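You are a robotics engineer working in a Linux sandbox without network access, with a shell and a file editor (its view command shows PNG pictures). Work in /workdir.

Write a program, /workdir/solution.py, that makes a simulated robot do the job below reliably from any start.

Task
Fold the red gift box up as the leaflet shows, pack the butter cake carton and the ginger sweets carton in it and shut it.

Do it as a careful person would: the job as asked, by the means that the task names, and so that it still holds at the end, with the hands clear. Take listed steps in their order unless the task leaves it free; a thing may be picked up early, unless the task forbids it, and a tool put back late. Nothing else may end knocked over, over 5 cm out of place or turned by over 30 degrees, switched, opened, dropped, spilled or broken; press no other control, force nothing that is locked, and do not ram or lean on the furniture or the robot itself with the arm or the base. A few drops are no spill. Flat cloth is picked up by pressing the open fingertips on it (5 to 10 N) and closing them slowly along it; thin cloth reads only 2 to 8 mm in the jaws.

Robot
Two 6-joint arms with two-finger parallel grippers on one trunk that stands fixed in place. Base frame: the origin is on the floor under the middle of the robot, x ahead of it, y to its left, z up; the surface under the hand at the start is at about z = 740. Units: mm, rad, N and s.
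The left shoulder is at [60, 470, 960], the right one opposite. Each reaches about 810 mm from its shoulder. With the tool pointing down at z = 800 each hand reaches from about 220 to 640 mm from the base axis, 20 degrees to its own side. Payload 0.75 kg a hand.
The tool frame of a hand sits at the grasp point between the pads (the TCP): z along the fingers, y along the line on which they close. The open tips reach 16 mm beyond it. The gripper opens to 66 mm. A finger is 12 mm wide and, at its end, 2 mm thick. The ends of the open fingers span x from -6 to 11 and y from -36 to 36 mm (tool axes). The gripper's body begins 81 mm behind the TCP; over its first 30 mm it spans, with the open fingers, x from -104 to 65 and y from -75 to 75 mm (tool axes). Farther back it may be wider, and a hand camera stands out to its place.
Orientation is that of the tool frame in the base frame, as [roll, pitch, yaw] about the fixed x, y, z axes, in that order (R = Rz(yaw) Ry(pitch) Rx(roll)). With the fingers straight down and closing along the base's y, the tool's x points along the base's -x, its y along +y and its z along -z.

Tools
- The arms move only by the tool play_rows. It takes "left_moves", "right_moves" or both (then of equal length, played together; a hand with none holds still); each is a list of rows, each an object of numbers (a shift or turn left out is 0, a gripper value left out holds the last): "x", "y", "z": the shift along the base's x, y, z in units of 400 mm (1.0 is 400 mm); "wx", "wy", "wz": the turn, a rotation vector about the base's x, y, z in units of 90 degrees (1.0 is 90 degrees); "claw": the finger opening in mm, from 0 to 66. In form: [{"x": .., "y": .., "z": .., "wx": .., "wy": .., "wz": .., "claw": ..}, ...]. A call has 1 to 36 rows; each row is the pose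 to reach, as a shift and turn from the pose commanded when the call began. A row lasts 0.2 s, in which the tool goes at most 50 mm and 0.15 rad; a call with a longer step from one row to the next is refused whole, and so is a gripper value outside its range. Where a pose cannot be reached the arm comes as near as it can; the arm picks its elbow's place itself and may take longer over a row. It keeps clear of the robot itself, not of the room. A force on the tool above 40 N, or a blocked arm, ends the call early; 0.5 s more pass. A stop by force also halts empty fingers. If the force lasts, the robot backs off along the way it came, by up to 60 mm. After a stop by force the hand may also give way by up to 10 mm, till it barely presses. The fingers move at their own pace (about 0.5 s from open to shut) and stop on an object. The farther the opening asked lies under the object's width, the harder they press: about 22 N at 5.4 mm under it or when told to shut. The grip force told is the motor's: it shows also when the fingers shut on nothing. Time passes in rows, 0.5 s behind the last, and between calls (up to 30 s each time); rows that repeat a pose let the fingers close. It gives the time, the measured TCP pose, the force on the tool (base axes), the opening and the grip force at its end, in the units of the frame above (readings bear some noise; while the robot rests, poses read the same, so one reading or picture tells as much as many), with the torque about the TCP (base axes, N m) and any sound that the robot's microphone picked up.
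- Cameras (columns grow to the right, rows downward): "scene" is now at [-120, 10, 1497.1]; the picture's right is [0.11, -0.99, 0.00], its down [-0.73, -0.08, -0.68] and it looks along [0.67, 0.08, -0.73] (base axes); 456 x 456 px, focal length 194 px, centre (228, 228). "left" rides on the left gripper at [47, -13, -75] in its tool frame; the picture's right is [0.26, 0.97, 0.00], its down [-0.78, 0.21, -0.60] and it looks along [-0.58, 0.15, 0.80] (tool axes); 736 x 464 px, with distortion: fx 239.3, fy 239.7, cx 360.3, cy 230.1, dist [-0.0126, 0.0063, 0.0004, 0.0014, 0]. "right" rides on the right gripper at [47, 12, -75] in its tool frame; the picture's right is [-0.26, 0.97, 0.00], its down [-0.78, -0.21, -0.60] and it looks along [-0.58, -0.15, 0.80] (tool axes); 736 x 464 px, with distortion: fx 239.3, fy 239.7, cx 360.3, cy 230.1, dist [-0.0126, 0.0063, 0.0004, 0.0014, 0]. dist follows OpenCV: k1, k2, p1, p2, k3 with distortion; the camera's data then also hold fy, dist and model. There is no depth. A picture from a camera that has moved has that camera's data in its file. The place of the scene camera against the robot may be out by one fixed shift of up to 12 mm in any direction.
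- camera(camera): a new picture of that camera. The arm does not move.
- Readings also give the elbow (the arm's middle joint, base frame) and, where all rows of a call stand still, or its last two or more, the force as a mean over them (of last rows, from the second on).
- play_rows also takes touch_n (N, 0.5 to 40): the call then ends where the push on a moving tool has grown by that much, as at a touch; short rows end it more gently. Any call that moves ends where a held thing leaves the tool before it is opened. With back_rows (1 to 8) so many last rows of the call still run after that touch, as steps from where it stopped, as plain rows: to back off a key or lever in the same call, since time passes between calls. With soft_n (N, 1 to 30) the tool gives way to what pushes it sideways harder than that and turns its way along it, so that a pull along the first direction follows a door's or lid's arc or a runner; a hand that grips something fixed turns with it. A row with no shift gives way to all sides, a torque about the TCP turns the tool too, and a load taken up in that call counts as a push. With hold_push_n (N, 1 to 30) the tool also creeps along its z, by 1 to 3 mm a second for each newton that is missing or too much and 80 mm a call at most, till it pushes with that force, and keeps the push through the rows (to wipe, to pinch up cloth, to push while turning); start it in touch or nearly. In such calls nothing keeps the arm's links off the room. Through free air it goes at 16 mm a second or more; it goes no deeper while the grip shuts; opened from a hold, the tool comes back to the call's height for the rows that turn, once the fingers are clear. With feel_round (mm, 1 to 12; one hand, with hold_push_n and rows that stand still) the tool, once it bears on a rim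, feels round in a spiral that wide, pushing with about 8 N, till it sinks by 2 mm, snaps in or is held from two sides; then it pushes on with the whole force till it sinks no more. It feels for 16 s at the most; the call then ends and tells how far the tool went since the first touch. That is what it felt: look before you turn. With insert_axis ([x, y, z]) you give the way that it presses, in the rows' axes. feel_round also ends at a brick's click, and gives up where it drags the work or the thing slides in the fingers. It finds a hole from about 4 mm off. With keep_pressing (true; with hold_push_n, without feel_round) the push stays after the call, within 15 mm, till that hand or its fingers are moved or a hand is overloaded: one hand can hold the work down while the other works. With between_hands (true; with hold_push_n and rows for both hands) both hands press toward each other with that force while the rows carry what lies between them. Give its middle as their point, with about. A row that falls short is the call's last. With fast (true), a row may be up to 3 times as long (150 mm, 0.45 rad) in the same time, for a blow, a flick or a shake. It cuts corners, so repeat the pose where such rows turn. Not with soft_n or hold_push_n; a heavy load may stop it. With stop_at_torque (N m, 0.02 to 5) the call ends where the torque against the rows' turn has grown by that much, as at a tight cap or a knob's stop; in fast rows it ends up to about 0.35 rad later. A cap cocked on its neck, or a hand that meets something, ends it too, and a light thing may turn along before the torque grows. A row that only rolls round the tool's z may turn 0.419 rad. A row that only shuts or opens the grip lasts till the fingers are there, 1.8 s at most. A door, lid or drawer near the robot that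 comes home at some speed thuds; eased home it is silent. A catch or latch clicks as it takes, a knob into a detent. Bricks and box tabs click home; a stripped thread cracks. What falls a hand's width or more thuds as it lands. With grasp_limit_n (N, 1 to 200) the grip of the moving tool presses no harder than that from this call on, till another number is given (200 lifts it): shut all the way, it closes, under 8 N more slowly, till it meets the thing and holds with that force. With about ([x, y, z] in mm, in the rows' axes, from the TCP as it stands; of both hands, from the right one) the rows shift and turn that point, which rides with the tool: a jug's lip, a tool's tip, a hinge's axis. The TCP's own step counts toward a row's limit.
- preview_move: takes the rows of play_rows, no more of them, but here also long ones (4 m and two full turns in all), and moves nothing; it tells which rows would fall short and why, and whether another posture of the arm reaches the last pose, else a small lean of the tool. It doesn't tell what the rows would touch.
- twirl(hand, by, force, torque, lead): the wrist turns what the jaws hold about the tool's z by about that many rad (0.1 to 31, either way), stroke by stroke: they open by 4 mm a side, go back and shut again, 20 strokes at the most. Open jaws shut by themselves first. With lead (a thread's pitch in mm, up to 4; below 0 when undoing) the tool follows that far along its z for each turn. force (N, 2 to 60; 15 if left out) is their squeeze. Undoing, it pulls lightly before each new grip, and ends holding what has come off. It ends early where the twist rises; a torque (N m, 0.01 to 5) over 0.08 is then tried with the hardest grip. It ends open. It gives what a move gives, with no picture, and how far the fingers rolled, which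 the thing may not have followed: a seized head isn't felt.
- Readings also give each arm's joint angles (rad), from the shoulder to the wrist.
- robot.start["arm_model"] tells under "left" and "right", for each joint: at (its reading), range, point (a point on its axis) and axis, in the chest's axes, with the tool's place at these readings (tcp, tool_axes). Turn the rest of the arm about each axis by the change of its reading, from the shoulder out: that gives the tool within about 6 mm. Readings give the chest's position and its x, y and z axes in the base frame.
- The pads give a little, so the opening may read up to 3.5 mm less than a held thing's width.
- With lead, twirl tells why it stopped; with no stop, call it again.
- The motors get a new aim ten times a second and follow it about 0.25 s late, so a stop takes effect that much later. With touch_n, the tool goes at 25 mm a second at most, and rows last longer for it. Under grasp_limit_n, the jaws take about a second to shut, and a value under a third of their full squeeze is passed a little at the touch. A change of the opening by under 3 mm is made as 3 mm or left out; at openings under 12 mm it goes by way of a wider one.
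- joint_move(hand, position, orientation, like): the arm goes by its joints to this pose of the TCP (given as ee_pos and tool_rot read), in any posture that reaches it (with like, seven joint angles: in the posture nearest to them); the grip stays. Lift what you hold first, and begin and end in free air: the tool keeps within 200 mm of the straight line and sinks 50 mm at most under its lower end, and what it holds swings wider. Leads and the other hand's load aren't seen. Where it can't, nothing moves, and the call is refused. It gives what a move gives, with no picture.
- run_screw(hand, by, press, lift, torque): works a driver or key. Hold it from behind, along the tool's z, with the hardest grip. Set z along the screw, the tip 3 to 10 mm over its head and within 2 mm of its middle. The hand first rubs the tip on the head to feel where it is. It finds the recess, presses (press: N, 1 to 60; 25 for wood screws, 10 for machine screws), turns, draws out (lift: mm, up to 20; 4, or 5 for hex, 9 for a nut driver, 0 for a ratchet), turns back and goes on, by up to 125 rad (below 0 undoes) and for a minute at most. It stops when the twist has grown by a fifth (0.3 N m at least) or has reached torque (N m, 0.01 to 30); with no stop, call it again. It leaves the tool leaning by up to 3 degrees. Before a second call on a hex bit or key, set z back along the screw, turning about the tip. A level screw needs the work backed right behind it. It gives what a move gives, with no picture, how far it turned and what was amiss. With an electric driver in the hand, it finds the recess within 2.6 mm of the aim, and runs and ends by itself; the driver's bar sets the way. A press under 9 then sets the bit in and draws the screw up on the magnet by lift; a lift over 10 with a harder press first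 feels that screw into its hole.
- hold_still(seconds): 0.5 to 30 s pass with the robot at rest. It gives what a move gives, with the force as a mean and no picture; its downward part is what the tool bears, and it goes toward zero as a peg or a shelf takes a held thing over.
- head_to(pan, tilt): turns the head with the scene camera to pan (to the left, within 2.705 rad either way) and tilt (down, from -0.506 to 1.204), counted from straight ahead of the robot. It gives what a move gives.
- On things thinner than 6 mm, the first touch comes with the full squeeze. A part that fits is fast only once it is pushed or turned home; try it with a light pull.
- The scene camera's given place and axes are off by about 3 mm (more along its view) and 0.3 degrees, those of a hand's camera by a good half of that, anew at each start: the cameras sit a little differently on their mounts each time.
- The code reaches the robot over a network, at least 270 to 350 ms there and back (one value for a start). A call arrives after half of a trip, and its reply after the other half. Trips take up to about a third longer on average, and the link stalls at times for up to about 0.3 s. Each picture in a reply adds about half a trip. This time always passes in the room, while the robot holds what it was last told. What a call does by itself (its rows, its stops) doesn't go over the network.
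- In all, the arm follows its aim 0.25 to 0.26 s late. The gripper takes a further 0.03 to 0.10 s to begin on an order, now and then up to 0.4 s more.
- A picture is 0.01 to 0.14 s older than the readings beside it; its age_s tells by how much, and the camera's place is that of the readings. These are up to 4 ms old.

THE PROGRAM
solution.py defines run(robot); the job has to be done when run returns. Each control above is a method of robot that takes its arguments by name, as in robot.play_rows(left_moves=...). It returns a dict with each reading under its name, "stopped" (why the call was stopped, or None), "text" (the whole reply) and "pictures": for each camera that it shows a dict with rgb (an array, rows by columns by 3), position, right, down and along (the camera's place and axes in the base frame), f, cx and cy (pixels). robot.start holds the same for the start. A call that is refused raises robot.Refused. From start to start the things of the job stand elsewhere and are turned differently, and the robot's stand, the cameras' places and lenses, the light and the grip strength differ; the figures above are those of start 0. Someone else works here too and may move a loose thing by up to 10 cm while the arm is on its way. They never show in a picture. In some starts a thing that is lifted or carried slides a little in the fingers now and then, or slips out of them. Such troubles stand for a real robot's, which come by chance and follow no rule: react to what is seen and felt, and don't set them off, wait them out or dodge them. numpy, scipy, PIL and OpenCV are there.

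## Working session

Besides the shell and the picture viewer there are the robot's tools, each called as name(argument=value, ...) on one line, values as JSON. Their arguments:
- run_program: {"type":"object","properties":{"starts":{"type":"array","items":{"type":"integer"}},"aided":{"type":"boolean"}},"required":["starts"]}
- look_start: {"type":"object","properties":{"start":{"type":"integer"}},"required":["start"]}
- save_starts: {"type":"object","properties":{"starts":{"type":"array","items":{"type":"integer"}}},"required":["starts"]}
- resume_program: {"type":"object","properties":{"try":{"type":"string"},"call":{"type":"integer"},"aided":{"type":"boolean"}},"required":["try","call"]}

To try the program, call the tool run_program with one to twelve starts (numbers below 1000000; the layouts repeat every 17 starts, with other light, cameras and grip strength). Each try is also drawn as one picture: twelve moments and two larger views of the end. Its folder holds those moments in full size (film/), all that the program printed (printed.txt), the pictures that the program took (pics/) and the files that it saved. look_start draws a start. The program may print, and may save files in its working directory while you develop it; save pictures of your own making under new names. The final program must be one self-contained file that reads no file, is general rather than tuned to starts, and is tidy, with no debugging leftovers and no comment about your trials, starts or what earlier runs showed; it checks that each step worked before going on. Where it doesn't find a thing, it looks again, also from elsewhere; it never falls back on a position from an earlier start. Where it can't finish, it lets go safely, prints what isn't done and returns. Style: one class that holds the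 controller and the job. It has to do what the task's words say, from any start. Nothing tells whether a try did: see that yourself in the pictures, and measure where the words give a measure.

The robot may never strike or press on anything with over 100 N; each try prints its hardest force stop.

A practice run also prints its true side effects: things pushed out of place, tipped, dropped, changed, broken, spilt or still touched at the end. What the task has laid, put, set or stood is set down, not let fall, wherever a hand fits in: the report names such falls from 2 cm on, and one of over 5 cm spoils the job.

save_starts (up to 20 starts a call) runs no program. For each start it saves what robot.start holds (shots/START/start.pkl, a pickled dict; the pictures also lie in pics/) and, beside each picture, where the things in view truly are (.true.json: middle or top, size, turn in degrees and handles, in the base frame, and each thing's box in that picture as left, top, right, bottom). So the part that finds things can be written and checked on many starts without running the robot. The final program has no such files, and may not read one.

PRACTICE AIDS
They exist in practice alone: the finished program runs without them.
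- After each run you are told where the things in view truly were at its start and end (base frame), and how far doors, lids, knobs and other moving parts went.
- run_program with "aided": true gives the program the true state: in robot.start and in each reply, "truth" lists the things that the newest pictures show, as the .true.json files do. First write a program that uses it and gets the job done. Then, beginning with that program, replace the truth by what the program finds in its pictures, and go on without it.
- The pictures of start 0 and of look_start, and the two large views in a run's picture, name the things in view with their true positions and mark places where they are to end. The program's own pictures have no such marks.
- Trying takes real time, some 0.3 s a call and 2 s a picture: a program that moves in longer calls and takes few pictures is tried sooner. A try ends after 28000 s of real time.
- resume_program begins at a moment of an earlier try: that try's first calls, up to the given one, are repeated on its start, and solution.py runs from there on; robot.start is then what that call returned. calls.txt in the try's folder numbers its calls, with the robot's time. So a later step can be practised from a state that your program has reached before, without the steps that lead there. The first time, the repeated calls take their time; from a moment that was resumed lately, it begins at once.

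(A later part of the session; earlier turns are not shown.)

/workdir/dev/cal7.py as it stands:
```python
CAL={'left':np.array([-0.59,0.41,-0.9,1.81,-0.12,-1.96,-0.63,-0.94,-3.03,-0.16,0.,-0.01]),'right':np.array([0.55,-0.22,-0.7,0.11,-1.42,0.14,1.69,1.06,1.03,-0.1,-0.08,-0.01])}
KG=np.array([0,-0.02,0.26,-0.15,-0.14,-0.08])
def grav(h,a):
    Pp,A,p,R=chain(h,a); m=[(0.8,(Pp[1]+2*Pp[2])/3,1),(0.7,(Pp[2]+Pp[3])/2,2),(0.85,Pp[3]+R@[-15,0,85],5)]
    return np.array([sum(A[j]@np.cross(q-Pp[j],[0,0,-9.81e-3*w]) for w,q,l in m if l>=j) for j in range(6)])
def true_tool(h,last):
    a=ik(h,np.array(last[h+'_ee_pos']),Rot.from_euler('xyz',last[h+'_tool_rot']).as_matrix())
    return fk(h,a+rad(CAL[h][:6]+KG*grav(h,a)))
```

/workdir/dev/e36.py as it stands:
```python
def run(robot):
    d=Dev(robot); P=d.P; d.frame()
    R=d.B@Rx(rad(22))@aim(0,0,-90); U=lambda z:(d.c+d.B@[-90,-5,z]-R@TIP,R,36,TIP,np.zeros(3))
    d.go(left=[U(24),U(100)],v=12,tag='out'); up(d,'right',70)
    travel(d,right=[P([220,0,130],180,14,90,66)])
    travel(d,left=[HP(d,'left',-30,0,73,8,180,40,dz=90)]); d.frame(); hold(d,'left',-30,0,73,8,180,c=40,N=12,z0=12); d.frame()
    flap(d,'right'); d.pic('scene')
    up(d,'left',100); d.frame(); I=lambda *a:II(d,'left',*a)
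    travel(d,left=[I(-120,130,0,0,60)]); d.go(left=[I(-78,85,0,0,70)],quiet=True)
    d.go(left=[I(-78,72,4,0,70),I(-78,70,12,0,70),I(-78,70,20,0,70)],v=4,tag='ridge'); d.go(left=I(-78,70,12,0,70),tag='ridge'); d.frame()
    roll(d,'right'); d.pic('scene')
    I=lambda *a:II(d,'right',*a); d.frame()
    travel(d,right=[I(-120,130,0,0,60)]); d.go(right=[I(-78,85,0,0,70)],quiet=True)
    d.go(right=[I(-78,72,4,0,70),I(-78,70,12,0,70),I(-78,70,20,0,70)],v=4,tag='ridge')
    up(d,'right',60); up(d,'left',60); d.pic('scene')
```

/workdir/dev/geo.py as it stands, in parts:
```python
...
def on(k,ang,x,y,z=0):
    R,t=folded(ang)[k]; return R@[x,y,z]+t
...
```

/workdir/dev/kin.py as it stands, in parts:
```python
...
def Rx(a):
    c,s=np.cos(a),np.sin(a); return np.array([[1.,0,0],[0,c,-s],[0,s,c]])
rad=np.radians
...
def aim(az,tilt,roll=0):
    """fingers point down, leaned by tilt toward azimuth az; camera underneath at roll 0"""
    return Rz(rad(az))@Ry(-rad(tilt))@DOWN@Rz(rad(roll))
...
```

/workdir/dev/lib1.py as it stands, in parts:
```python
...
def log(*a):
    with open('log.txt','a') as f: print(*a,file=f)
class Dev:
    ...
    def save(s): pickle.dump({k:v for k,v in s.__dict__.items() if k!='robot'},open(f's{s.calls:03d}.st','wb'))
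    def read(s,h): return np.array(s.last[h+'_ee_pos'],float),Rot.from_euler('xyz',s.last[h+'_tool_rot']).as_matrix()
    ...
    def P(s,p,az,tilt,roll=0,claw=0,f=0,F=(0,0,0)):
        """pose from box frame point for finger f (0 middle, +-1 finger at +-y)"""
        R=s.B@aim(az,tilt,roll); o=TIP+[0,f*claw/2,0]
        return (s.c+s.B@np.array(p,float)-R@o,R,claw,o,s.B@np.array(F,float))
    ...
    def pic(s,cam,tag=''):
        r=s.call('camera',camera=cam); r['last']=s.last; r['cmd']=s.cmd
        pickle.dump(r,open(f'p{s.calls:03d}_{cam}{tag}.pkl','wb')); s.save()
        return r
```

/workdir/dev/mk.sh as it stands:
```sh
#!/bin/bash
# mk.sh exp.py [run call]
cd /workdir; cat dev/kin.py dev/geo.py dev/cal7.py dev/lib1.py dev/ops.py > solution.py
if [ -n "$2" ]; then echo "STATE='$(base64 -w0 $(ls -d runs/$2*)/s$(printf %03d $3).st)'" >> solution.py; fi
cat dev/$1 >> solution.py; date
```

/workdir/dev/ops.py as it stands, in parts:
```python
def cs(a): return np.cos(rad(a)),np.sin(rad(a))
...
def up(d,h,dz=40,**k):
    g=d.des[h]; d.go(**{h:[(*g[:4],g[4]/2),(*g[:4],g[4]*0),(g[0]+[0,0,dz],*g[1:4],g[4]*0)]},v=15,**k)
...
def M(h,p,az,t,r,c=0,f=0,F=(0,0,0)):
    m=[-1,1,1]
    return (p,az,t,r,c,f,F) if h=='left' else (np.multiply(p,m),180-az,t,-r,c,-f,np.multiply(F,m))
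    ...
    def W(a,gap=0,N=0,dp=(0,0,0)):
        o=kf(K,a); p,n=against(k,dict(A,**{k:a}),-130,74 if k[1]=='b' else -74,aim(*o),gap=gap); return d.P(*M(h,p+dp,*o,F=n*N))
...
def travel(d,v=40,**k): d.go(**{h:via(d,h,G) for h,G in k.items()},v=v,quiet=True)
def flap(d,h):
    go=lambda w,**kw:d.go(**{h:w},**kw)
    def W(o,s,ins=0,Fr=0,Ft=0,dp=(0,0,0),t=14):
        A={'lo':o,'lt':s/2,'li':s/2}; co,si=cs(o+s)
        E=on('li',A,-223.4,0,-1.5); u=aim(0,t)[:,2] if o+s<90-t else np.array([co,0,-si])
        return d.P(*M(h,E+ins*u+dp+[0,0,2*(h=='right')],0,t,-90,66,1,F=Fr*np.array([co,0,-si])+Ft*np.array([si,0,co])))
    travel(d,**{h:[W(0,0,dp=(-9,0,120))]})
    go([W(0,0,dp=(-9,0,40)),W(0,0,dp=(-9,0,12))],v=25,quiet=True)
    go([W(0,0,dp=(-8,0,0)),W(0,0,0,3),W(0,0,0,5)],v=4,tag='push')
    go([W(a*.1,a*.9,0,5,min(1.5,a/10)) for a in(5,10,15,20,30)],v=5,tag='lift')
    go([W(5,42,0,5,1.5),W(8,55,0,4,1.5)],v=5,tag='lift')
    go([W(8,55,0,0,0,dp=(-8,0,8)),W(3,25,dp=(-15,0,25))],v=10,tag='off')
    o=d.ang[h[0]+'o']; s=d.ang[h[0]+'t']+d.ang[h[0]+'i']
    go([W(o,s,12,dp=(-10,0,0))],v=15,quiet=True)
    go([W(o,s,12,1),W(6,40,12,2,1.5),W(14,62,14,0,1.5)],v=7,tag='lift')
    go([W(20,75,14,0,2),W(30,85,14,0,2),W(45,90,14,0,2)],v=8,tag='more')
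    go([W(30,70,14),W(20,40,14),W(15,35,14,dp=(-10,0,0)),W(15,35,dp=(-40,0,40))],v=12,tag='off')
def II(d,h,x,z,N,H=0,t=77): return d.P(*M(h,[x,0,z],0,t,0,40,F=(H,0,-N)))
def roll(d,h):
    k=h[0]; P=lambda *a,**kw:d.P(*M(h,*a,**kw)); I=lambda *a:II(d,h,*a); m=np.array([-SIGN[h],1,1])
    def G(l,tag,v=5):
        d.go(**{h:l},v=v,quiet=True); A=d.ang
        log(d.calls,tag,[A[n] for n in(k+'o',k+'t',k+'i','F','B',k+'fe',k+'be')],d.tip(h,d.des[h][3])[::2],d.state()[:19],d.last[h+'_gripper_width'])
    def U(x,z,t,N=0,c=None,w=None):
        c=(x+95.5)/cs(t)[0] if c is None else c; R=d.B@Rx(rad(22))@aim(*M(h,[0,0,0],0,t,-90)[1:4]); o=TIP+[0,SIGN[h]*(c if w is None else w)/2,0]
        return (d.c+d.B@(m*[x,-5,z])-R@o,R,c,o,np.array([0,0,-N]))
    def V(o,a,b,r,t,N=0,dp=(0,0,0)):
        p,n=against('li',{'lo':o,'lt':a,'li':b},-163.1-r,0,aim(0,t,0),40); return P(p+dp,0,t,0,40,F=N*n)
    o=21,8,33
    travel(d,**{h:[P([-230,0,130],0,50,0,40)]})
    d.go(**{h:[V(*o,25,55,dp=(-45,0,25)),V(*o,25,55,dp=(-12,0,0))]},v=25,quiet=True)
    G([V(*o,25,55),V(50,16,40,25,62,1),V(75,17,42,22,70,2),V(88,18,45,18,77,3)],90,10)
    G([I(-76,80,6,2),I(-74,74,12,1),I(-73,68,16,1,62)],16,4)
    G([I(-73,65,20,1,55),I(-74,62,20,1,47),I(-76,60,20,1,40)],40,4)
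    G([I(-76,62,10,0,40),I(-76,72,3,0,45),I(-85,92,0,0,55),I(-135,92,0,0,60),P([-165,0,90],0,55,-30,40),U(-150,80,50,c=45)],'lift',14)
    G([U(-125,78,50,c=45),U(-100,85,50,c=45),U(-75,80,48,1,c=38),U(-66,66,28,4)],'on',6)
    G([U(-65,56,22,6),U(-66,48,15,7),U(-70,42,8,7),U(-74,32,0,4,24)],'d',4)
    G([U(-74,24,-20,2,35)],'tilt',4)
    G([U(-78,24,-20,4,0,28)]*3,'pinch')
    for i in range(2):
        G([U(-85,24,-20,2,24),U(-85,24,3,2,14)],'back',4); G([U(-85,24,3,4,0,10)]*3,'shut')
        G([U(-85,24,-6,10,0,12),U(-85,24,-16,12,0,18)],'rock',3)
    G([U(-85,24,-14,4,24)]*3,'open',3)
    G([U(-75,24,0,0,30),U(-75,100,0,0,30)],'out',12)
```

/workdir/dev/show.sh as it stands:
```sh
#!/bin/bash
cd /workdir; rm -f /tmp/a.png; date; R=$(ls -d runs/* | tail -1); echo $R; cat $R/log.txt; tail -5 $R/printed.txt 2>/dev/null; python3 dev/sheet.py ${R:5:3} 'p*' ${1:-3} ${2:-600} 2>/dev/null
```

```bash
cd /workdir; head -8 runs/048*/log.txt | cut -c1-150
python3 - <<'E'
import re
s=open('dev/ops.py').read()
a=s.index("    go([W(5,42,0,5,1.5)"); b=s.index("def II(")
s=s[:a]+'''    go([W(3,27,0,0,0,dp=(-10,0,0)),W(0,10,dp=(-20,0,10))],v=10,tag='off')
    sweep(d,h)
def sweep(d,h,top=110):
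    go=lambda w,**kw:d.go(**{h:w},**kw)
    def S(o,s,r,c,N=0,dp=(0,0,0),t=55):
        co,si=cs(o+s); return d.P(*M(h,on('li',{'lo':o,'lt':s/2,'li':s/2},-163.1-r,0,-1.5)+dp,0,t,-90,c,1,F=N*np.array([si,0,co])))
    go([S(0,0,75,66,dp=(0,0,20)),S(0,0,72,66,dp=(0,0,6))],v=12,quiet=True)
    go([S(0,0,50,66,dp=(0,0,6)),S(3,16,35,66),S(20,22,30,66,1),S(45,22,30,66,2)],v=8,tag=45)
    go([S(60,22,30,40,2),S(75,22,28,20,2),S(90,22,25,10,2),S(top,22,22,10,2)],v=8,tag=top)
    go([S(75,20,25,10),S(45,15,30,10),S(45,15,30,10,dp=(-40,0,10))],v=14,tag='off')
'''+s[b:]
s=s.replace("""    o=21,8,33
""","""    o=50,10,10
""").replace("V(*o,25,55,dp=(-45,0,25)),V(*o,25,55,dp=(-12,0,0))","V(*o,10,62,dp=(-45,0,25)),V(*o,10,62,dp=(-22,0,0))").replace("G([V(*o,25,55),V(50,16,40,25,62,1),V(75,17,42,22,70,2),V(88,18,45,18,77,3)],90,10)","G([V(*o,10,62),V(75,12,12,12,70,2),V(90,15,15,14,77,4)],90,10)")
open('dev/ops.py','w').write(s)
s=open('dev/e36.py').read()
a=s.index("    R=d.B@"); b=s.index("    up(d,'left',100)")
s=s[:a]+"    d.go(right=[P([226,0,36],180,14,90,66,-1),P([245,0,22],180,14,90,66,-1)],tag='off'); sweep(d,'right',90); d.pic('scene')\n"+s[b:]
open('dev/e36.py','w').write(s)
E
dev/mk.sh e36.py 054 175; python3 dev/fake.py | tail -3
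```

```text
137 90 [14.1, 9.3, 48.0, 88.8, 88.6, 89.5, 72.7] [-179.9   76.7] [-79.7  80. ] | [0 0 1] -99 t0 40.1
138 6 [11.3, 10.1, 55.9, 88.8, 88.6, 89.5, 72.8] [-174.7   75.2] [-75.   70.9] | [0 0 1] -99 t0 40.1
139 12 [6.3, 11.1, 61.7, 90.6, 88.6, 90.8, 72.8] [-173.8   69.7] [-74.2  65.1] | [0 0 1] -99 t0 40.1
140 16 [10.0, 11.2, 55.9, 92.2, 88.6, 88.7, 73.1] [-175.1   73.7] [-74.9  60.3] | [0 0 1] -99 t0 39.7
141 lift [5.7, 5.1, 29.2, 92.3, 88.6, 88.2, 73.5] [-208.9   47.8] [-149.3   79.5] | [0 0 1] -99 t0 46.0
142 up [9.3, 7.4, 40.1, 92.4, 88.6, 88.2, 73.6] [-195.    64.1] [-74.   83.1] | [ 0 -1  1] -98 37.3
143 on [9.1, 7.4, 40.0, 92.4, 88.6, 88.2, 73.7] [-195.3   63.7] [-67.4  58.4] | [ 0 -1  1] -98 34.2
144 b [9.1, 7.4, 40.0, 92.4, 88.6, 88.2, 73.7] [-195.3   63.7] [-70.7  35.1] | [ 0 -1  1] -98 31.2
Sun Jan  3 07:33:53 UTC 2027
193 near singular right 1.0
206 near singular right 2.0
ok ['fast joint right [ 53.   28.8 110.8 118.2  -0.3 -63.2]\n', 'fast joint right [ 54.1  29.2 108.5 148.8  -5.6 -93. ]\n']
```

resume_program(try="054_start7", call=175, aided=true)

```text
start 7: the program crashed; ended at 455 s after 17 calls; force stops 0; side effects: month box left roll is still touched; picture: runs/055_start7/film.png
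truly, at the start (base frame, mm): red gift box middle [339.0, 1.0, 741.0], turned -92.0 degrees; butter cake carton middle [371.0, 411.0, 750.0], turned -48.0 degrees; red gift box inside top [343.0, 1.0, 743.0], turned -92.0 degrees; ginger sweets carton middle [403.0, -257.0, 749.0], turned -180.0 degrees; red gift box right outer wall middle [334.0, -124.0, 741.0], turned to -0.0 degrees (shut 90.0, open 0.0); red gift box right wall top middle [333.0, -158.0, 741.0], turned to 0.0 degrees (shut 90.0, open 0.0); red gift box right back ear middle [421.0, -117.0, 741.0], turned to 0.0 degrees (shut 90.0, open 0.0); red gift box right front ear middle [248.0, -110.0, 741.0], turned to -0.0 degrees (shut 90.0, open 0.0); red gift box right inner wall middle [331.0, -193.0, 741.0], turned to 0.0 degrees (shut 90.0, open 0.0); red gift box back wall middle [427.0, -2.0, 741.0], turned to -0.0 degrees (shut 90.0, open 0.0); red gift box front wall middle [251.0, 5.0, 741.0], turned to 0.0 degrees (shut 90.0, open 0.0); red gift box left outer wall middle [344.0, 126.0, 741.0], turned to -0.0 degrees (shut 90.0, open 0.0); red gift box left wall top middle [345.0, 161.0, 741.0], turned to 0.0 degrees (shut 90.0, open 0.0); red gift box left inner wall middle [346.0, 195.0, 741.0], turned to 0.0 degrees (shut 90.0, open 0.0); red gift box left front ear middle [257.0, 120.0, 741.0], turned to -0.0 degrees (shut 90.0, open 0.0); red gift box right lid wing middle [510.0, -111.0, 741.0], turned to 0.0 degrees (shut 90.0, open 0.0)
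truly, at the end (base frame, mm): red gift box middle [398.0, 48.0, 741.0], turned -98.0 degrees; butter cake carton middle [371.0, 411.0, 750.0], turned -48.0 degrees; red gift box inside top [402.0, 48.0, 743.0], turned -98.0 degrees; ginger sweets carton middle [416.0, -255.0, 749.0], turned 179.0 degrees; red gift box left wall top middle [411.0, 137.0, 804.0], turned to 94.1 degrees (shut 90.0, open 0.0); red gift box left outer wall middle [412.0, 140.0, 773.0], turned to 90.4 degrees (shut 90.0, open 0.0); red gift box left inner wall middle [411.0, 134.0, 773.0], turned to 86.3 degrees (shut 90.0, open 0.0); red gift box left front ear middle [381.0, 142.0, 771.0], turned to 90.0 degrees (shut 90.0, open 0.0); red gift box left back ear middle [442.0, 133.0, 771.0], turned to 90.0 degrees (shut 90.0, open 0.0); red gift box right inner wall middle [369.0, -142.0, 751.0], turned to 19.1 degrees (shut 90.0, open 0.0); red gift box right wall top middle [374.0, -110.0, 742.0], turned to -0.8 degrees (shut 90.0, open 0.0); red gift box left lid wing middle [485.0, 142.0, 857.0], turned to -5.6 degrees (shut 90.0, open 0.0); red gift box right outer wall middle [379.0, -75.0, 742.0], turned to 0.1 degrees (shut 90.0, open 0.0); red gift box right front ear middle [354.0, -36.0, 771.0], turned to 89.3 degrees (shut 90.0, open 0.0); red gift box right back ear middle [415.0, -46.0, 771.0], turned to 87.3 degrees (shut 90.0, open 0.0); red gift box right lid wing middle [452.0, -66.0, 858.0], turned to -1.4 degrees (shut 90.0, open 0.0)
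truly, parts that move: red gift box right outer wall turns from 90 (shut) to 0 (open) degrees: -0 at the start, -0 to 1.9 on the way, 0.1 at the end; red gift box right wall top turns from 90 (shut) to 0 (open) degrees: 0 at the start, -0.8 to 12.9 on the way, -0.8 at the end; red gift box right back ear turns from 90 (shut) to 0 (open) degrees: 0 at the start, 0 to 91.6 on the way, 87.3 at the end; red gift box right front ear turns from 90 (shut) to 0 (open) degrees: -0 at the start, -0 to 103.6 on the way, 89.3 at the end; red gift box right inner wall turns from 90 (shut) to 0 (open) degrees: 0 at the start, 0 to 19.1 on the way, 19.1 at the end; red gift box back wall turns from 90 (shut) to 0 (open) degrees: -0 at the start, -0 to 91.2 on the way, 90.9 at the end; red gift box front wall turns from 90 (shut) to 0 (open) degrees: 0 at the start, 0 to 91.2 on the way, 91.2 at the end; red gift box left outer wall turns from 90 (shut) to 0 (open) degrees: -0 at the start, -0 to 90.4 on the way, 90.4 at the end
Traceback (most recent call last):
  File "solution.py", line 331, in run
    roll(d,'right'); d.pic('scene')
    ~~~~^^^^^^^^^^^
  File "solution.py", line 315, in roll
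    G([U(-125,78,50,c=45),U(-100,85,50,c=45),U(-75,80,48,1,c=38),U(-66,66,28,4)],'on',6)
    ~^^^^^^^^^^^^^^^^^^^^^^^^^^^^^^^^^^^^^^^^^^^^^^^^^^^^^^^^^^^^^^^^^^^^^^^^^^^^^^^^^^^
  File "solution.py", line 301, in G
    d.go(**{h:l},v=v,quiet=True); A=d.ang
    ~~~~^^^^^^^^^^^^^^^^^^^^^^^^
  File "solution.py", line 185, in go
    assert (q>LO).all() and (q<HI).all(),('limit',h,np.degrees(q))
           ^^^^^^^^^^^^^^^^^^^^^^^^^^^^^
AssertionError: ('limit', 'right', array([  52.9,   30.6,  107.1,  192.4,   -2. , -138.3]))
```

```bash
cd /workdir; dev/show.sh | cut -c1-190
```

```text
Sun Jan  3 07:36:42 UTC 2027
runs/055_start7
176 off R [244.   -0.   21.8] e [-1.  -0.  -0.2] F [-8  6 -4] | [0 0 1] -99 t0 ro=0 rt=-0 ri=0
178 45 R [152.2  -1.8  80.8] e [-2.5 -1.8  2.1] F [ 3 -1 -6] | [-17   4   1] -99 t0 ri=19
179 90 R [84.9 -3.1 89.8] e [-0.2 -3.1 -2.3] F [ 5 -4  4] | [-17   4   1] -99 t0 
180 off R [197.6   0.4  87.1] e [-0.7  0.4  0.4] F [-7  7 -7] | [-17   4   1] -99 t0 
182  L [-30.6   2.3  99.3] e [-1.6  2.2 -5.4] F [ 0 -1 -6] | [-15   4   1] -98 t0 
185 ridge L [-75.9  -1.6  70. ] e [ 2.1 -1.6 -0. ] F [-6 -7 32] | [1 0 1] -98 t0 lo=90 lt=94 li=86
186 ridge L [-76.   -1.6  70.1] e [ 2.  -1.6  0.1] F [ -3 -13  24] | [1 0 1] -98 t0 
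189 90 [0.1, -0.8, 19.1, 89.4, 90.9, 91.0, 87.3] [86.1 80.7] | [0 0 1] -98 t0  40.0
190 16 [0.1, -0.8, 19.1, 91.2, 90.9, 103.6, 87.3] [73.2 66.3] | [0 0 1] -98 t0 F= 40.9
191 40 [0.1, -0.8, 19.1, 91.2, 90.9, 103.3, 87.3] [73.  62.4] | [0 0 1] -98 t0  40.2
192 lift [0.1, -0.8, 19.1, 91.2, 90.9, 89.3, 87.3] [150.3  79.2] | [0 0 1] -98 t0 rf 46.1
    ~~~~^^^^^^^^^^^^^^^^^^^^^^^^
  File "solution.py", line 185, in go
    assert (q>LO).all() and (q<HI).all(),('limit',h,np.degrees(q))
           ^^^^^^^^^^^^^^^^^^^^^^^^^^^^^
AssertionError: ('limit', 'right', array([  52.9,   30.6,  107.1,  192.4,   -2. , -138.3]))
```

```bash
cd /workdir
python3 - <<'E'
s=open('dev/ops.py').read()
a=s.index("def flap("); b=s.index("def II(")
s=s[:a]+'''def need(c):
    if not c: log('abort'); raise SystemExit
def flap(d,h,skip=False):
    go=lambda w,**kw:d.go(**{h:w},**kw)
    def W(s,Fr=0,Ft=0,dp=(0,0,0),t=14):
        co,si=cs(s); E=on('li',{'lt':s/2,'li':s/2},-223.4,0,-1.5)
        return d.P(*M(h,E+dp+[0,0,2*(h=='right')],0,t,-90,66,1,F=Fr*np.array([co,0,-si])+Ft*np.array([si,0,co])))
    if not skip:
        travel(d,**{h:[W(0,dp=(-9,0,120))]})
        go([W(0,dp=(-9,0,40)),W(0,dp=(-9,0,12))],v=25,quiet=True)
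        go([W(0,dp=(-8,0,0)),W(0,3),W(0,5)],v=4,tag='push')
    go([W(a,5+a/8,min(1.5,a/10)) for a in(5,10,15,20,30)],v=5,tag='lift')
    go([W(a,10,2) for a in(40,50,60)],v=5,tag=60)
    go([W(a,10,2) for a in(70,80,90)],v=5,tag=90)
    go([W(70,6),W(50,2),W(40,dp=(-10,0,8)),W(30,dp=(-20,0,5))],v=10,tag='off')
def sweep(d,h,top=110):
    go=lambda w,**kw:d.go(**{h:w},**kw)
    def S(o,s,r,c,N=0,dp=(0,0,0),t=45):
        co,si=cs(o+s); return d.P(*M(h,on('li',{'lo':o,'lt':s/2,'li':s/2},-163.1-r,0,-1.5)+dp,0,t,-90,c,1,F=N*np.array([si,0,co])))
    go([S(0,0,75,66,dp=(0,0,30)),S(0,0,68,66,dp=(0,0,10))],v=12,quiet=True)
    go([S(0,0,45,66,dp=(0,0,10)),S(3,35,25,66),S(20,42,20,66,1),S(45,42,18,66,2,t=50)],v=8,tag=45)
    go([S(60,42,16,66,2,t=55),S(75,42,14,66,2,t=60),S(90,42,12,66,2,t=65),S(top,42,12,66,2,t=70)],v=8,tag=top)
    go([S(75,40,14,66,t=60),S(45,38,18,66,t=55),S(45,38,18,66,dp=(-50,0,10),t=55)],v=14,tag='off')
'''+s[b:]
s=s.replace("o=50,10,10","o=45,20,18").replace("V(75,12,12,12,70,2),V(90,15,15,14,77,4)","V(75,21,19,12,70,2),V(90,24,22,14,77,4)")
s=s.replace("R=d.B@Rx(rad(22))@aim(*M","R=d.B@Rx(rad(np.interp(t,[15,48],[12,0])))@aim(*M").replace("(m*[x,-5,z])","(m*[x,-20,z])")
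s=s.replace("    G([I(-76,80,6,2),","    need(d.ang[k+'o']>80)\n    G([I(-76,80,6,2),")
open('dev/ops.py','w').write(s)
s=open('dev/e36.py').read()
a=s.index("    d.go(right=[P([226"); b=s.index("    up(d,'left',100)")
s=s[:a]+"    flap(d,'right',True); need(d.ang['rt']+d.ang['ri']>20); sweep(d,'right',90); d.pic('scene'); need(d.ang['ro']>30)\n"+s[b:]
open('dev/e36.py','w').write(s)
E
dev/mk.sh e36.py 054 174; python3 dev/fake.py | tail -3
```

```text
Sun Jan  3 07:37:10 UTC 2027
```

resume_program(try="054_start7", call=174, aided=true)

```text
start 7: the program ran to its end; ended at 414 s after 4 calls; force stops 0; side effects: month box is still touched; month box left inner is still touched; picture: runs/056_start7/film.png
truly, at the start (base frame, mm): red gift box middle [339.0, 1.0, 741.0], turned -92.0 degrees; butter cake carton middle [371.0, 411.0, 750.0], turned -48.0 degrees; red gift box inside top [343.0, 1.0, 743.0], turned -92.0 degrees; ginger sweets carton middle [403.0, -257.0, 749.0], turned -180.0 degrees; red gift box right outer wall middle [334.0, -124.0, 741.0], turned to -0.0 degrees (shut 90.0, open 0.0); red gift box right wall top middle [333.0, -158.0, 741.0], turned to 0.0 degrees (shut 90.0, open 0.0); red gift box right back ear middle [421.0, -117.0, 741.0], turned to 0.0 degrees (shut 90.0, open 0.0); red gift box right front ear middle [248.0, -110.0, 741.0], turned to -0.0 degrees (shut 90.0, open 0.0); red gift box right inner wall middle [331.0, -193.0, 741.0], turned to 0.0 degrees (shut 90.0, open 0.0); red gift box back wall middle [427.0, -2.0, 741.0], turned to -0.0 degrees (shut 90.0, open 0.0); red gift box front wall middle [251.0, 5.0, 741.0], turned to 0.0 degrees (shut 90.0, open 0.0); red gift box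 left outer wall middle [344.0, 126.0, 741.0], turned to -0.0 degrees (shut 90.0, open 0.0); red gift box left wall top middle [345.0, 161.0, 741.0], turned to 0.0 degrees (shut 90.0, open 0.0); red gift box left inner wall middle [346.0, 195.0, 741.0], turned to 0.0 degrees (shut 90.0, open 0.0); red gift box left front ear middle [257.0, 120.0, 741.0], turned to -0.0 degrees (shut 90.0, open 0.0); red gift box right lid wing middle [510.0, -111.0, 741.0], turned to 0.0 degrees (shut 90.0, open 0.0)
truly, at the end (base frame, mm): red gift box middle [392.0, 36.0, 741.0], turned -99.0 degrees; butter cake carton middle [371.0, 411.0, 750.0], turned -48.0 degrees; red gift box inside top [396.0, 35.0, 743.0], turned -99.0 degrees; ginger sweets carton middle [403.0, -257.0, 749.0], turned -180.0 degrees; red gift box right inner wall middle [362.0, -155.0, 752.0], turned to 19.9 degrees (shut 90.0, open 0.0); red gift box left inner wall middle [406.0, 121.0, 775.0], turned to 99.6 degrees (shut 90.0, open 0.0); red gift box left outer wall middle [407.0, 128.0, 773.0], turned to 89.6 degrees (shut 90.0, open 0.0); red gift box front wall middle [336.0, 44.0, 773.0], turned to 89.4 degrees (shut 90.0, open 0.0); red gift box left front ear middle [375.0, 130.0, 772.0], turned to 89.5 degrees (shut 90.0, open 0.0); red gift box back wall middle [447.0, 27.0, 773.0], turned to 91.0 degrees (shut 90.0, open 0.0); red gift box left wall top middle [406.0, 125.0, 805.0], turned to 79.6 degrees (shut 90.0, open 0.0); red gift box right wall top middle [367.0, -122.0, 742.0], turned to -0.9 degrees (shut 90.0, open 0.0); red gift box right outer wall middle [373.0, -88.0, 742.0], turned to 0.1 degrees (shut 90.0, open 0.0); red gift box right back ear middle [409.0, -59.0,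 771.0], turned to 87.4 degrees (shut 90.0, open 0.0); red gift box right front ear middle [347.0, -48.0, 772.0], turned to 91.1 degrees (shut 90.0, open 0.0); red gift box lid middle [461.0, 25.0, 857.0], turned to -16.5 degrees (shut 90.0, open 0.0)
truly, parts that move: red gift box right outer wall turns from 90 (shut) to 0 (open) degrees: -0 at the start, -0 to 0.1 on the way, 0.1 at the end; red gift box right wall top turns from 90 (shut) to 0 (open) degrees: 0 at the start, -0.9 to 12.5 on the way, -0.9 at the end; red gift box right back ear turns from 90 (shut) to 0 (open) degrees: 0 at the start, 0 to 91.6 on the way, 87.4 at the end; red gift box right front ear turns from 90 (shut) to 0 (open) degrees: -0 at the start, -0 to 95.6 on the way, 91.1 at the end; red gift box right inner wall turns from 90 (shut) to 0 (open) degrees: 0 at the start, 0 to 19.9 on the way, 19.9 at the end; red gift box back wall turns from 90 (shut) to 0 (open) degrees: -0 at the start, -0 to 91.2 on the way, 91 at the end; red gift box front wall turns from 90 (shut) to 0 (open) degrees: 0 at the start, 0 to 89.8 on the way, 89.4 at the end; red gift box left outer wall turns from 90 (shut) to 0 (open) degrees: -0 at the start, -0 to 90.2 on the way, 89.6 at the end
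```

```bash
cd /workdir; dev/show.sh | cut -c1-190
```

```text
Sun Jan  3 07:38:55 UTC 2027
runs/056_start7
175 lift R [215.9  -0.3  31.6] e [ 0.1 -0.3 -2.5] F [15 -1 -4] | [-1  0  1] -99 t0 rt=12 ri=14
176 60 R [187.   -4.7  59.3] e [-6.6 -4.7  1. ] F [10 -7  0] | [-1  0  1] -99 t0 rt=-1 ri=20
177 90 R [167.8  -5.7  53. ] e [  5.2  -5.7 -15.6] F [11 -7  2] | [-1  0  1] -99 t0 
178 off R [235.2   0.5  39.1] e [-0.6  0.5  0. ] F [-9  8 -5] | [-1  0  1] -99 t0 
abort
```

```bash
cd /workdir
python3 - <<'E'
s=open('dev/ops.py').read()
a=s.index("    go([S(0,0,75"); b=s.index("def II(")
s=s[:a]+'''    go([S(0,0,75,66,dp=(0,0,30)),S(0,0,68,66,dp=(0,0,5))],v=12,quiet=True)
    go([S(0,0,48,66,dp=(0,0,5)),S(3,25,40,66),S(20,32,25,66,1),S(45,34,18,66,2,t=50)],v=8,tag=45)
    go([S(60,34,16,66,2,t=55),S(75,34,14,66,2,t=60),S(90,34,12,66,2,t=65),S(top,34,12,66,2,t=70)],v=8,tag=top)
    go([S(75,30,14,66,t=60),S(45,25,18,66,t=55),S(45,25,18,66,dp=(-50,0,10),t=55)],v=14,tag='off')
'''+s[b:]
s=s.replace("on('li',{'lo':o,'lt':s/2,'li':s/2},-163.1-r","on('li',{'lo':o,'lt':s*.2,'li':s*.8},-163.1-r")
s=s.replace("o=45,20,18","o=45,3,22").replace("V(75,21,19,12,70,2),V(90,24,22,14,77,4)","V(75,8,26,12,70,2),V(90,12,30,14,77,4)")
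open('dev/ops.py','w').write(s)
s=open('dev/e36.py').read().replace("flap(d,'right',True); need(d.ang['rt']+d.ang['ri']>20); ","")
open('dev/e36.py','w').write(s)
E
dev/mk.sh e36.py 056 178; python3 dev/fake.py | tail -3
```

```text
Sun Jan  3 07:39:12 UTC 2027
```

resume_program(try="056_start7", call=178, aided=true)

```text
start 7: the program ran to its end; ended at 419 s after 2 calls; force stops 1, the hardest at 41 N; side effects: month box is still touched; month box left inner is still touched; picture: runs/057_start7/film.png
truly, at the start (base frame, mm): red gift box middle [339.0, 1.0, 741.0], turned -92.0 degrees; butter cake carton middle [371.0, 411.0, 750.0], turned -48.0 degrees; red gift box inside top [343.0, 1.0, 743.0], turned -92.0 degrees; ginger sweets carton middle [403.0, -257.0, 749.0], turned -180.0 degrees; red gift box right outer wall middle [334.0, -124.0, 741.0], turned to -0.0 degrees (shut 90.0, open 0.0); red gift box right wall top middle [333.0, -158.0, 741.0], turned to 0.0 degrees (shut 90.0, open 0.0); red gift box right back ear middle [421.0, -117.0, 741.0], turned to 0.0 degrees (shut 90.0, open 0.0); red gift box right front ear middle [248.0, -110.0, 741.0], turned to -0.0 degrees (shut 90.0, open 0.0); red gift box right inner wall middle [331.0, -193.0, 741.0], turned to 0.0 degrees (shut 90.0, open 0.0); red gift box back wall middle [427.0, -2.0, 741.0], turned to -0.0 degrees (shut 90.0, open 0.0); red gift box front wall middle [251.0, 5.0, 741.0], turned to 0.0 degrees (shut 90.0, open 0.0); red gift box left outer wall middle [344.0, 126.0, 741.0], turned to -0.0 degrees (shut 90.0, open 0.0); red gift box left wall top middle [345.0, 161.0, 741.0], turned to 0.0 degrees (shut 90.0, open 0.0); red gift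 box left inner wall middle [346.0, 195.0, 741.0], turned to 0.0 degrees (shut 90.0, open 0.0); red gift box left front ear middle [257.0, 120.0, 741.0], turned to -0.0 degrees (shut 90.0, open 0.0); red gift box right lid wing middle [510.0, -111.0, 741.0], turned to 0.0 degrees (shut 90.0, open 0.0)
truly, at the end (base frame, mm): red gift box middle [392.0, 36.0, 741.0], turned -99.0 degrees; butter cake carton middle [371.0, 411.0, 750.0], turned -48.0 degrees; red gift box inside top [396.0, 35.0, 743.0], turned -99.0 degrees; ginger sweets carton middle [403.0, -257.0, 749.0], turned 180.0 degrees; red gift box right inner wall middle [362.0, -155.0, 752.0], turned to 19.9 degrees (shut 90.0, open 0.0); red gift box left inner wall middle [406.0, 121.0, 775.0], turned to 99.6 degrees (shut 90.0, open 0.0); red gift box right wall top middle [367.0, -122.0, 742.0], turned to -0.9 degrees (shut 90.0, open 0.0); red gift box front wall middle [336.0, 44.0, 773.0], turned to 89.4 degrees (shut 90.0, open 0.0); red gift box left back ear middle [437.0, 120.0, 771.0], turned to 89.5 degrees (shut 90.0, open 0.0); red gift box back wall middle [447.0, 27.0, 773.0], turned to 91.0 degrees (shut 90.0, open 0.0); red gift box left wall top middle [406.0, 125.0, 805.0], turned to 79.6 degrees (shut 90.0, open 0.0); red gift box right outer wall middle [373.0, -88.0, 742.0], turned to 0.1 degrees (shut 90.0, open 0.0); red gift box right back ear middle [409.0, -59.0, 771.0], turned to 87.4 degrees (shut 90.0, open 0.0); red gift box right front ear middle [347.0, -48.0, 772.0], turned to 91.1 degrees (shut 90.0, open 0.0); red gift box lid middle [461.0, 25.0, 857.0], turned to -16.5 degrees (shut 90.0, open 0.0); red gift box left lid wing middle [480.0, 128.0, 857.0], turned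 to -5.6 degrees (shut 90.0, open 0.0)
truly, parts that move: red gift box right outer wall turns from 90 (shut) to 0 (open) degrees: -0 at the start, -0 to 0.1 on the way, 0.1 at the end; red gift box right wall top turns from 90 (shut) to 0 (open) degrees: 0 at the start, -0.9 to 12.5 on the way, -0.9 at the end; red gift box right back ear turns from 90 (shut) to 0 (open) degrees: 0 at the start, 0 to 87.4 on the way, 87.4 at the end; red gift box right front ear turns from 90 (shut) to 0 (open) degrees: -0 at the start, -0 to 91.1 on the way, 91.1 at the end; red gift box right inner wall turns from 90 (shut) to 0 (open) degrees: 0 at the start, 0 to 19.9 on the way, 19.9 at the end; red gift box back wall turns from 90 (shut) to 0 (open) degrees: -0 at the start, -0 to 91 on the way, 91 at the end; red gift box front wall turns from 90 (shut) to 0 (open) degrees: 0 at the start, 0 to 89.4 on the way, 89.4 at the end; red gift box left outer wall turns from 90 (shut) to 0 (open) degrees: -0 at the start, -0 to -0 on the way, -0 at the end
```

```bash
cd /workdir; dev/show.sh | cut -c1-190
```

```text
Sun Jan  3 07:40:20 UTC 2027
runs/057_start7
!! ['stopped in row 5 (right hand): the force on the tool passed its limit at 41 N (the readings are from after the']
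```

```bash
cd /workdir; sed -i "s/'li':s\*.8},-163.1-r,0,-1.5)/'li':s*.8},-163.1-r,-25,-1.5)/" dev/ops.py; dev/mk.sh e36.py 056 178
```

```text
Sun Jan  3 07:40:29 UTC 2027
```

resume_program(try="056_start7", call=178, aided=true)

```text
start 7: the program ran to its end; ended at 419 s after 2 calls; force stops 1, the hardest at 48 N; side effects: month box is still touched; month box left inner is still touched; picture: runs/058_start7/film.png
truly, at the start (base frame, mm): red gift box middle [339.0, 1.0, 741.0], turned -92.0 degrees; butter cake carton middle [371.0, 411.0, 750.0], turned -48.0 degrees; red gift box inside top [343.0, 1.0, 743.0], turned -92.0 degrees; ginger sweets carton middle [403.0, -257.0, 749.0], turned -180.0 degrees; red gift box right outer wall middle [334.0, -124.0, 741.0], turned to -0.0 degrees (shut 90.0, open 0.0); red gift box right wall top middle [333.0, -158.0, 741.0], turned to 0.0 degrees (shut 90.0, open 0.0); red gift box right back ear middle [421.0, -117.0, 741.0], turned to 0.0 degrees (shut 90.0, open 0.0); red gift box right front ear middle [248.0, -110.0, 741.0], turned to -0.0 degrees (shut 90.0, open 0.0); red gift box right inner wall middle [331.0, -193.0, 741.0], turned to 0.0 degrees (shut 90.0, open 0.0); red gift box back wall middle [427.0, -2.0, 741.0], turned to -0.0 degrees (shut 90.0, open 0.0); red gift box front wall middle [251.0, 5.0, 741.0], turned to 0.0 degrees (shut 90.0, open 0.0); red gift box left outer wall middle [344.0, 126.0, 741.0], turned to -0.0 degrees (shut 90.0, open 0.0); red gift box left wall top middle [345.0, 161.0, 741.0], turned to 0.0 degrees (shut 90.0, open 0.0); red gift box left inner wall middle [346.0, 195.0, 741.0], turned to 0.0 degrees (shut 90.0, open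 0.0); red gift box left front ear middle [257.0, 120.0, 741.0], turned to -0.0 degrees (shut 90.0, open 0.0); red gift box right lid wing middle [510.0, -111.0, 741.0], turned to 0.0 degrees (shut 90.0, open 0.0)
truly, at the end (base frame, mm): red gift box middle [392.0, 36.0, 741.0], turned -99.0 degrees; butter cake carton middle [371.0, 411.0, 750.0], turned -48.0 degrees; red gift box inside top [396.0, 35.0, 743.0], turned -99.0 degrees; ginger sweets carton middle [403.0, -257.0, 749.0], turned -180.0 degrees; red gift box right inner wall middle [362.0, -155.0, 752.0], turned to 19.9 degrees (shut 90.0, open 0.0); red gift box left inner wall middle [406.0, 121.0, 775.0], turned to 99.6 degrees (shut 90.0, open 0.0); red gift box front wall middle [336.0, 44.0, 773.0], turned to 89.4 degrees (shut 90.0, open 0.0); red gift box left back ear middle [437.0, 120.0, 771.0], turned to 89.5 degrees (shut 90.0, open 0.0); red gift box back wall middle [447.0, 27.0, 773.0], turned to 91.0 degrees (shut 90.0, open 0.0); red gift box right wall top middle [367.0, -122.0, 742.0], turned to -0.9 degrees (shut 90.0, open 0.0); red gift box left wall top middle [406.0, 125.0, 805.0], turned to 79.6 degrees (shut 90.0, open 0.0); red gift box right outer wall middle [373.0, -88.0, 742.0], turned to 0.1 degrees (shut 90.0, open 0.0); red gift box right front ear middle [347.0, -48.0, 772.0], turned to 91.1 degrees (shut 90.0, open 0.0); red gift box lid middle [461.0, 25.0, 857.0], turned to -16.5 degrees (shut 90.0, open 0.0); red gift box right back ear middle [409.0, -59.0, 771.0], turned to 87.4 degrees (shut 90.0, open 0.0); red gift box left lid wing middle [480.0, 128.0, 857.0], turned to -5.6 degrees (shut 90.0, open 0.0)
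truly, parts that move: red gift box right outer wall turns from 90 (shut) to 0 (open) degrees: -0 at the start, -0 to 0.1 on the way, 0.1 at the end; red gift box right wall top turns from 90 (shut) to 0 (open) degrees: 0 at the start, -0.9 to 12.5 on the way, -0.9 at the end; red gift box right back ear turns from 90 (shut) to 0 (open) degrees: 0 at the start, 0 to 87.4 on the way, 87.4 at the end; red gift box right front ear turns from 90 (shut) to 0 (open) degrees: -0 at the start, -0 to 91.1 on the way, 91.1 at the end; red gift box right inner wall turns from 90 (shut) to 0 (open) degrees: 0 at the start, 0 to 19.9 on the way, 19.9 at the end; red gift box back wall turns from 90 (shut) to 0 (open) degrees: -0 at the start, -0 to 91 on the way, 91 at the end; red gift box front wall turns from 90 (shut) to 0 (open) degrees: 0 at the start, 0 to 89.4 on the way, 89.4 at the end; red gift box left outer wall turns from 90 (shut) to 0 (open) degrees: -0 at the start, -0 to -0 on the way, -0 at the end
```

```bash
cd /workdir; dev/show.sh | cut -c1-190
```

```text
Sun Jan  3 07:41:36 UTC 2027
runs/058_start7
!! ['stopped in row 4 (right hand): the force on the tool passed its limit at 48 N (the readings are from after the']
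```

```bash
cd /workdir; tail -3 runs/058*/calls.txt | cut -c1-1500; ls runs/058*/film; python3 -c "
from PIL import Image
im=Image.open('runs/058_start7/film.png'); print(im.size); w,h=im.size; im.crop((0,h*55//100,w,h)).save('/tmp/a.png')"; grep -n "def S" -A2 dev/ops.py
```

```text
178 414.1 s play_rows
179 417.0 s play_rows
180 418.4 s play_rows
00_403s.png
01_403s.png
02_403s.png
03_403s.png
04_403s.png
05_403s.png
06_419s.png
07_419s.png
08_419s.png
09_419s.png
10_419s.png
11_419s.png
(1280, 1000)
55:    def S(o,s,r,c,N=0,dp=(0,0,0),t=45):
56-        co,si=cs(o+s); return d.P(*M(h,on('li',{'lo':o,'lt':s*.2,'li':s*.8},-163.1-r,-25,-1.5)+dp,0,t,-90,c,1,F=N*np.array([si,0,co])))
57-    go([S(0,0,75,66,dp=(0,0,30)),S(0,0,68,66,dp=(0,0,5))],v=12,quiet=True)
```

View /tmp/a.png

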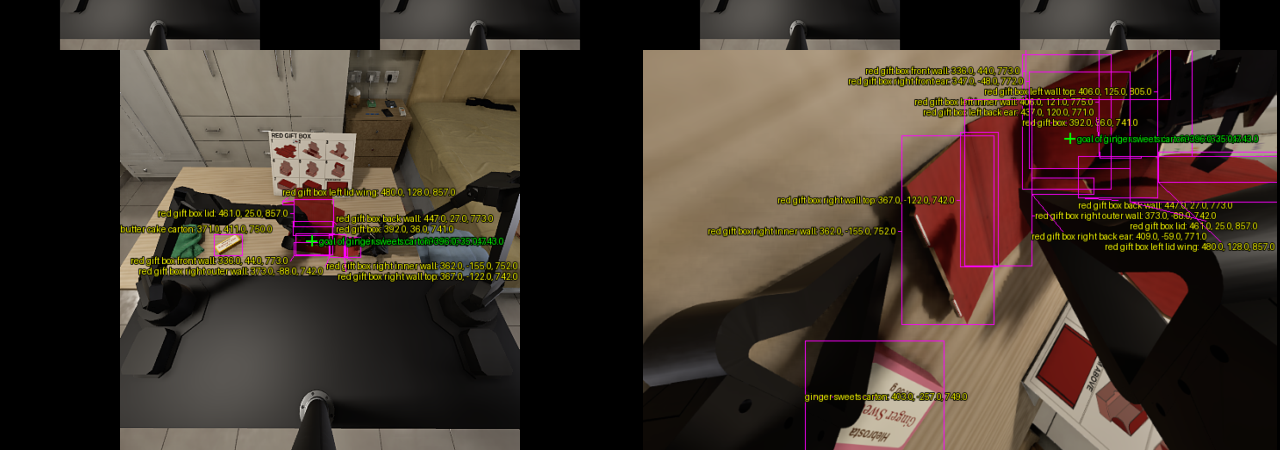

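```bash
cd /workdir; sed -i "s/dp=(0,0,5))/dp=(0,0,11))/g" dev/ops.py; dev/mk.sh e36.py 056 178
```

```text
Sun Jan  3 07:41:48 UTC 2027
```

resume_program(try="056_start7", call=178, aided=true)

```text
start 7: the program ran to its end; ended at 507 s after 32 calls; force stops 1, the hardest at 40 N; side effects: month box right roll is still touched; month box left roll is still touched; picture: runs/059_start7/film.png
truly, at the start (base frame, mm): red gift box middle [339.0, 1.0, 741.0], turned -92.0 degrees; butter cake carton middle [371.0, 411.0, 750.0], turned -48.0 degrees; red gift box inside top [343.0, 1.0, 743.0], turned -92.0 degrees; ginger sweets carton middle [403.0, -257.0, 749.0], turned -180.0 degrees; red gift box right outer wall middle [334.0, -124.0, 741.0], turned to -0.0 degrees (shut 90.0, open 0.0); red gift box right wall top middle [333.0, -158.0, 741.0], turned to 0.0 degrees (shut 90.0, open 0.0); red gift box right back ear middle [421.0, -117.0, 741.0], turned to 0.0 degrees (shut 90.0, open 0.0); red gift box right front ear middle [248.0, -110.0, 741.0], turned to -0.0 degrees (shut 90.0, open 0.0); red gift box right inner wall middle [331.0, -193.0, 741.0], turned to 0.0 degrees (shut 90.0, open 0.0); red gift box back wall middle [427.0, -2.0, 741.0], turned to -0.0 degrees (shut 90.0, open 0.0); red gift box front wall middle [251.0, 5.0, 741.0], turned to 0.0 degrees (shut 90.0, open 0.0); red gift box left outer wall middle [344.0, 126.0, 741.0], turned to -0.0 degrees (shut 90.0, open 0.0); red gift box left wall top middle [345.0, 161.0, 741.0], turned to 0.0 degrees (shut 90.0, open 0.0); red gift box left inner wall middle [346.0, 195.0, 741.0], turned to 0.0 degrees (shut 90.0, open 0.0); red gift box left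 front ear middle [257.0, 120.0, 741.0], turned to -0.0 degrees (shut 90.0, open 0.0); red gift box right lid wing middle [510.0, -111.0, 741.0], turned to 0.0 degrees (shut 90.0, open 0.0)
truly, at the end (base frame, mm): red gift box middle [392.0, 35.0, 741.0], turned -100.0 degrees; butter cake carton middle [371.0, 411.0, 750.0], turned -48.0 degrees; red gift box inside top [396.0, 34.0, 743.0], turned -100.0 degrees; ginger sweets carton middle [403.0, -257.0, 749.0], turned -180.0 degrees; red gift box left wall top middle [408.0, 124.0, 804.0], turned to 94.8 degrees (shut 90.0, open 0.0); red gift box right wall top middle [376.0, -53.0, 804.0], turned to 93.2 degrees (shut 90.0, open 0.0); red gift box left inner wall middle [407.0, 120.0, 773.0], turned to 85.6 degrees (shut 90.0, open 0.0); red gift box right outer wall middle [376.0, -57.0, 773.0], turned to 90.3 degrees (shut 90.0, open 0.0); red gift box right front ear middle [345.0, -48.0, 772.0], turned to 90.2 degrees (shut 90.0, open 0.0); red gift box left back ear middle [439.0, 118.0, 771.0], turned to 89.5 degrees (shut 90.0, open 0.0); red gift box right back ear middle [407.0, -59.0, 771.0], turned to 89.8 degrees (shut 90.0, open 0.0); red gift box right lid wing middle [444.0, -81.0, 858.0], turned to -1.4 degrees (shut 90.0, open 0.0); red gift box left lid wing middle [483.0, 126.0, 857.0], turned to -5.6 degrees (shut 90.0, open 0.0); red gift box front wall middle [336.0, 45.0, 773.0], turned to 89.4 degrees (shut 90.0, open 0.0); red gift box back wall middle [447.0, 25.0, 773.0], turned to 90.5 degrees (shut 90.0, open 0.0); red gift box lid middle [462.0, 23.0, 857.0], turned to -16.3 degrees (shut 90.0, open 0.0)
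truly, parts that move: red gift box right outer wall turns from 90 (shut) to 0 (open) degrees: -0 at the start, -0 to 90.7 on the way, 90.3 at the end; red gift box right wall top turns from 90 (shut) to 0 (open) degrees: 0 at the start, -0.9 to 98.7 on the way, 93.2 at the end; red gift box right back ear turns from 90 (shut) to 0 (open) degrees: 0 at the start, 0 to 99.1 on the way, 89.8 at the end; red gift box right front ear turns from 90 (shut) to 0 (open) degrees: -0 at the start, -0 to 99 on the way, 90.2 at the end; red gift box right inner wall turns from 90 (shut) to 0 (open) degrees: 0 at the start, 0 to 110.2 on the way, 86.1 at the end; red gift box back wall turns from 90 (shut) to 0 (open) degrees: -0 at the start, -0 to 91 on the way, 90.5 at the end; red gift box front wall turns from 90 (shut) to 0 (open) degrees: 0 at the start, 0 to 89.4 on the way, 89.4 at the end; red gift box left outer wall turns from 90 (shut) to 0 (open) degrees: -0 at the start, -0 to -0 on the way, -0 at the end
```

```bash
cd /workdir; dev/show.sh | cut -c1-190
```

```text
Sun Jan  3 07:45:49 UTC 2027
runs/059_start7
180 45 R [145.9 -25.9  69.3] e [-1.  -0.9  0.6] F [ 3  0 -7] | [0 0 1] -99 t0 ro=44 rt=7 ri=36
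181 90 R [ 86.9 -26.2  81.5] e [-0.2 -1.2 -0.5] F [0 1 7] | [0 0 1] -99 t0 rbe=90 ro=90 rt=12 ri=37
182 off R [199.2 -24.9  78.6] e [-0.6  0.1  1. ] F [-7  7 -8] | [0 0 1] -99 t0 rbe=87 ro=44 rt=1 ri=24
184  L [-30.2   1.2 100. ] e [-2.2  0.9 -4.7] F [-2  0 -8] | [-1  0  1] -99 t0 
187 ridge L [-75.5  -1.7  69.8] e [ 2.5 -1.7 -0.2] F [ -6 -16  33] | [0 0 1] -99 t0 lt=94 li=86
188 ridge L [-75.5  -1.7  69.9] e [ 2.5 -1.7 -0.1] F [ -5 -13  25] | [0 0 1] -99 t0 
191 90 [90.7, 12.3, 23.9, 89.4, 90.9, 96.7, 97.0] [89.4 80.7] | [-1  1  1] -99 t0 40.9
192 16 [90.7, 98.5, 17.8, 89.4, 90.7, 99.0, 99.1] [74.1 71.3] | [-2  2  1] -99 t0 39.5
193 40 [90.4, 98.7, 36.5, 89.4, 90.7, 94.3, 94.2] [72.2 66.3] | [-2  2  1] -99 t0 40.1
194 lift [51.2, 56.8, 24.3, 89.4, 90.7, 89.6, 87.4] [150.4  78.8] | [-2  2  1] -99 t0 44.2
195 on [82.8, 78.7, 38.8, 89.4, 90.7, 89.6, 89.1] [68.  61.6] | [-2  2  1] -99 t0 34.8
196 d [89.1, 98.2, 62.8, 89.4, 90.7, 89.5, 89.5] [70.8 31.1] | [-2  2  1] -99 t0 25.4
197 tilt [89.1, 97.9, 63.1, 89.4, 90.7, 89.5, 89.5] [67.7 27.7] | [-2  2  1] -99 t0 33.6
198 pinch [90.4, 69.9, 110.2, 89.4, 90.6, 90.0, 90.0] [77.1 29.7] | [-2  3  1] -99 t0 17.5
199 back [89.9, 69.3, 109.6, 89.3, 90.6, 89.5, 89.5] [82.3 22.2] | [-1  3  1] -99 t0 14.8
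200 shut [90.0, 70.1, 110.0, 89.3, 90.6, 89.6, 89.6] [84.  21.9] | [0 2 1] -99 t0 lt 8.6
!! ['heard: click, click']
201 rock [90.4, 79.9, 100.5, 89.2, 90.6, 90.0, 89.9] [80.4 30.5] | [0 2 7] -99 t4 rt 12.5
202 back [89.7, 80.5, 99.8, 89.4, 90.5, 89.5, 89.5] [85.7 17.9] | [1 1 2] -100 t0 r 15.0
203 shut [89.7, 80.5, 99.9, 89.4, 90.5, 89.5, 89.5] [86.4 19.1] | [3 0 3] -100 t1  8.8
204 rock [90.4, 81.7, 98.7, 87.2, 90.5, 90.0, 89.9] [86.  16.3] | [3 0 3] -100 t1 F 17.0
205 open [89.7, 83.2, 97.2, 87.3, 90.5, 89.5, 89.5] [87.  11.4] | [2 0 3] -100 t1 r 25.8
206 out [89.6, 83.2, 96.1, 89.2, 90.5, 89.5, 89.5] [75.7 95.1] | [2 0 2] -100 t0 F 30.4
!! ['stopped in row 6 (right hand): the force on the tool passed its limit at 40 N (the readings are from after the']
```

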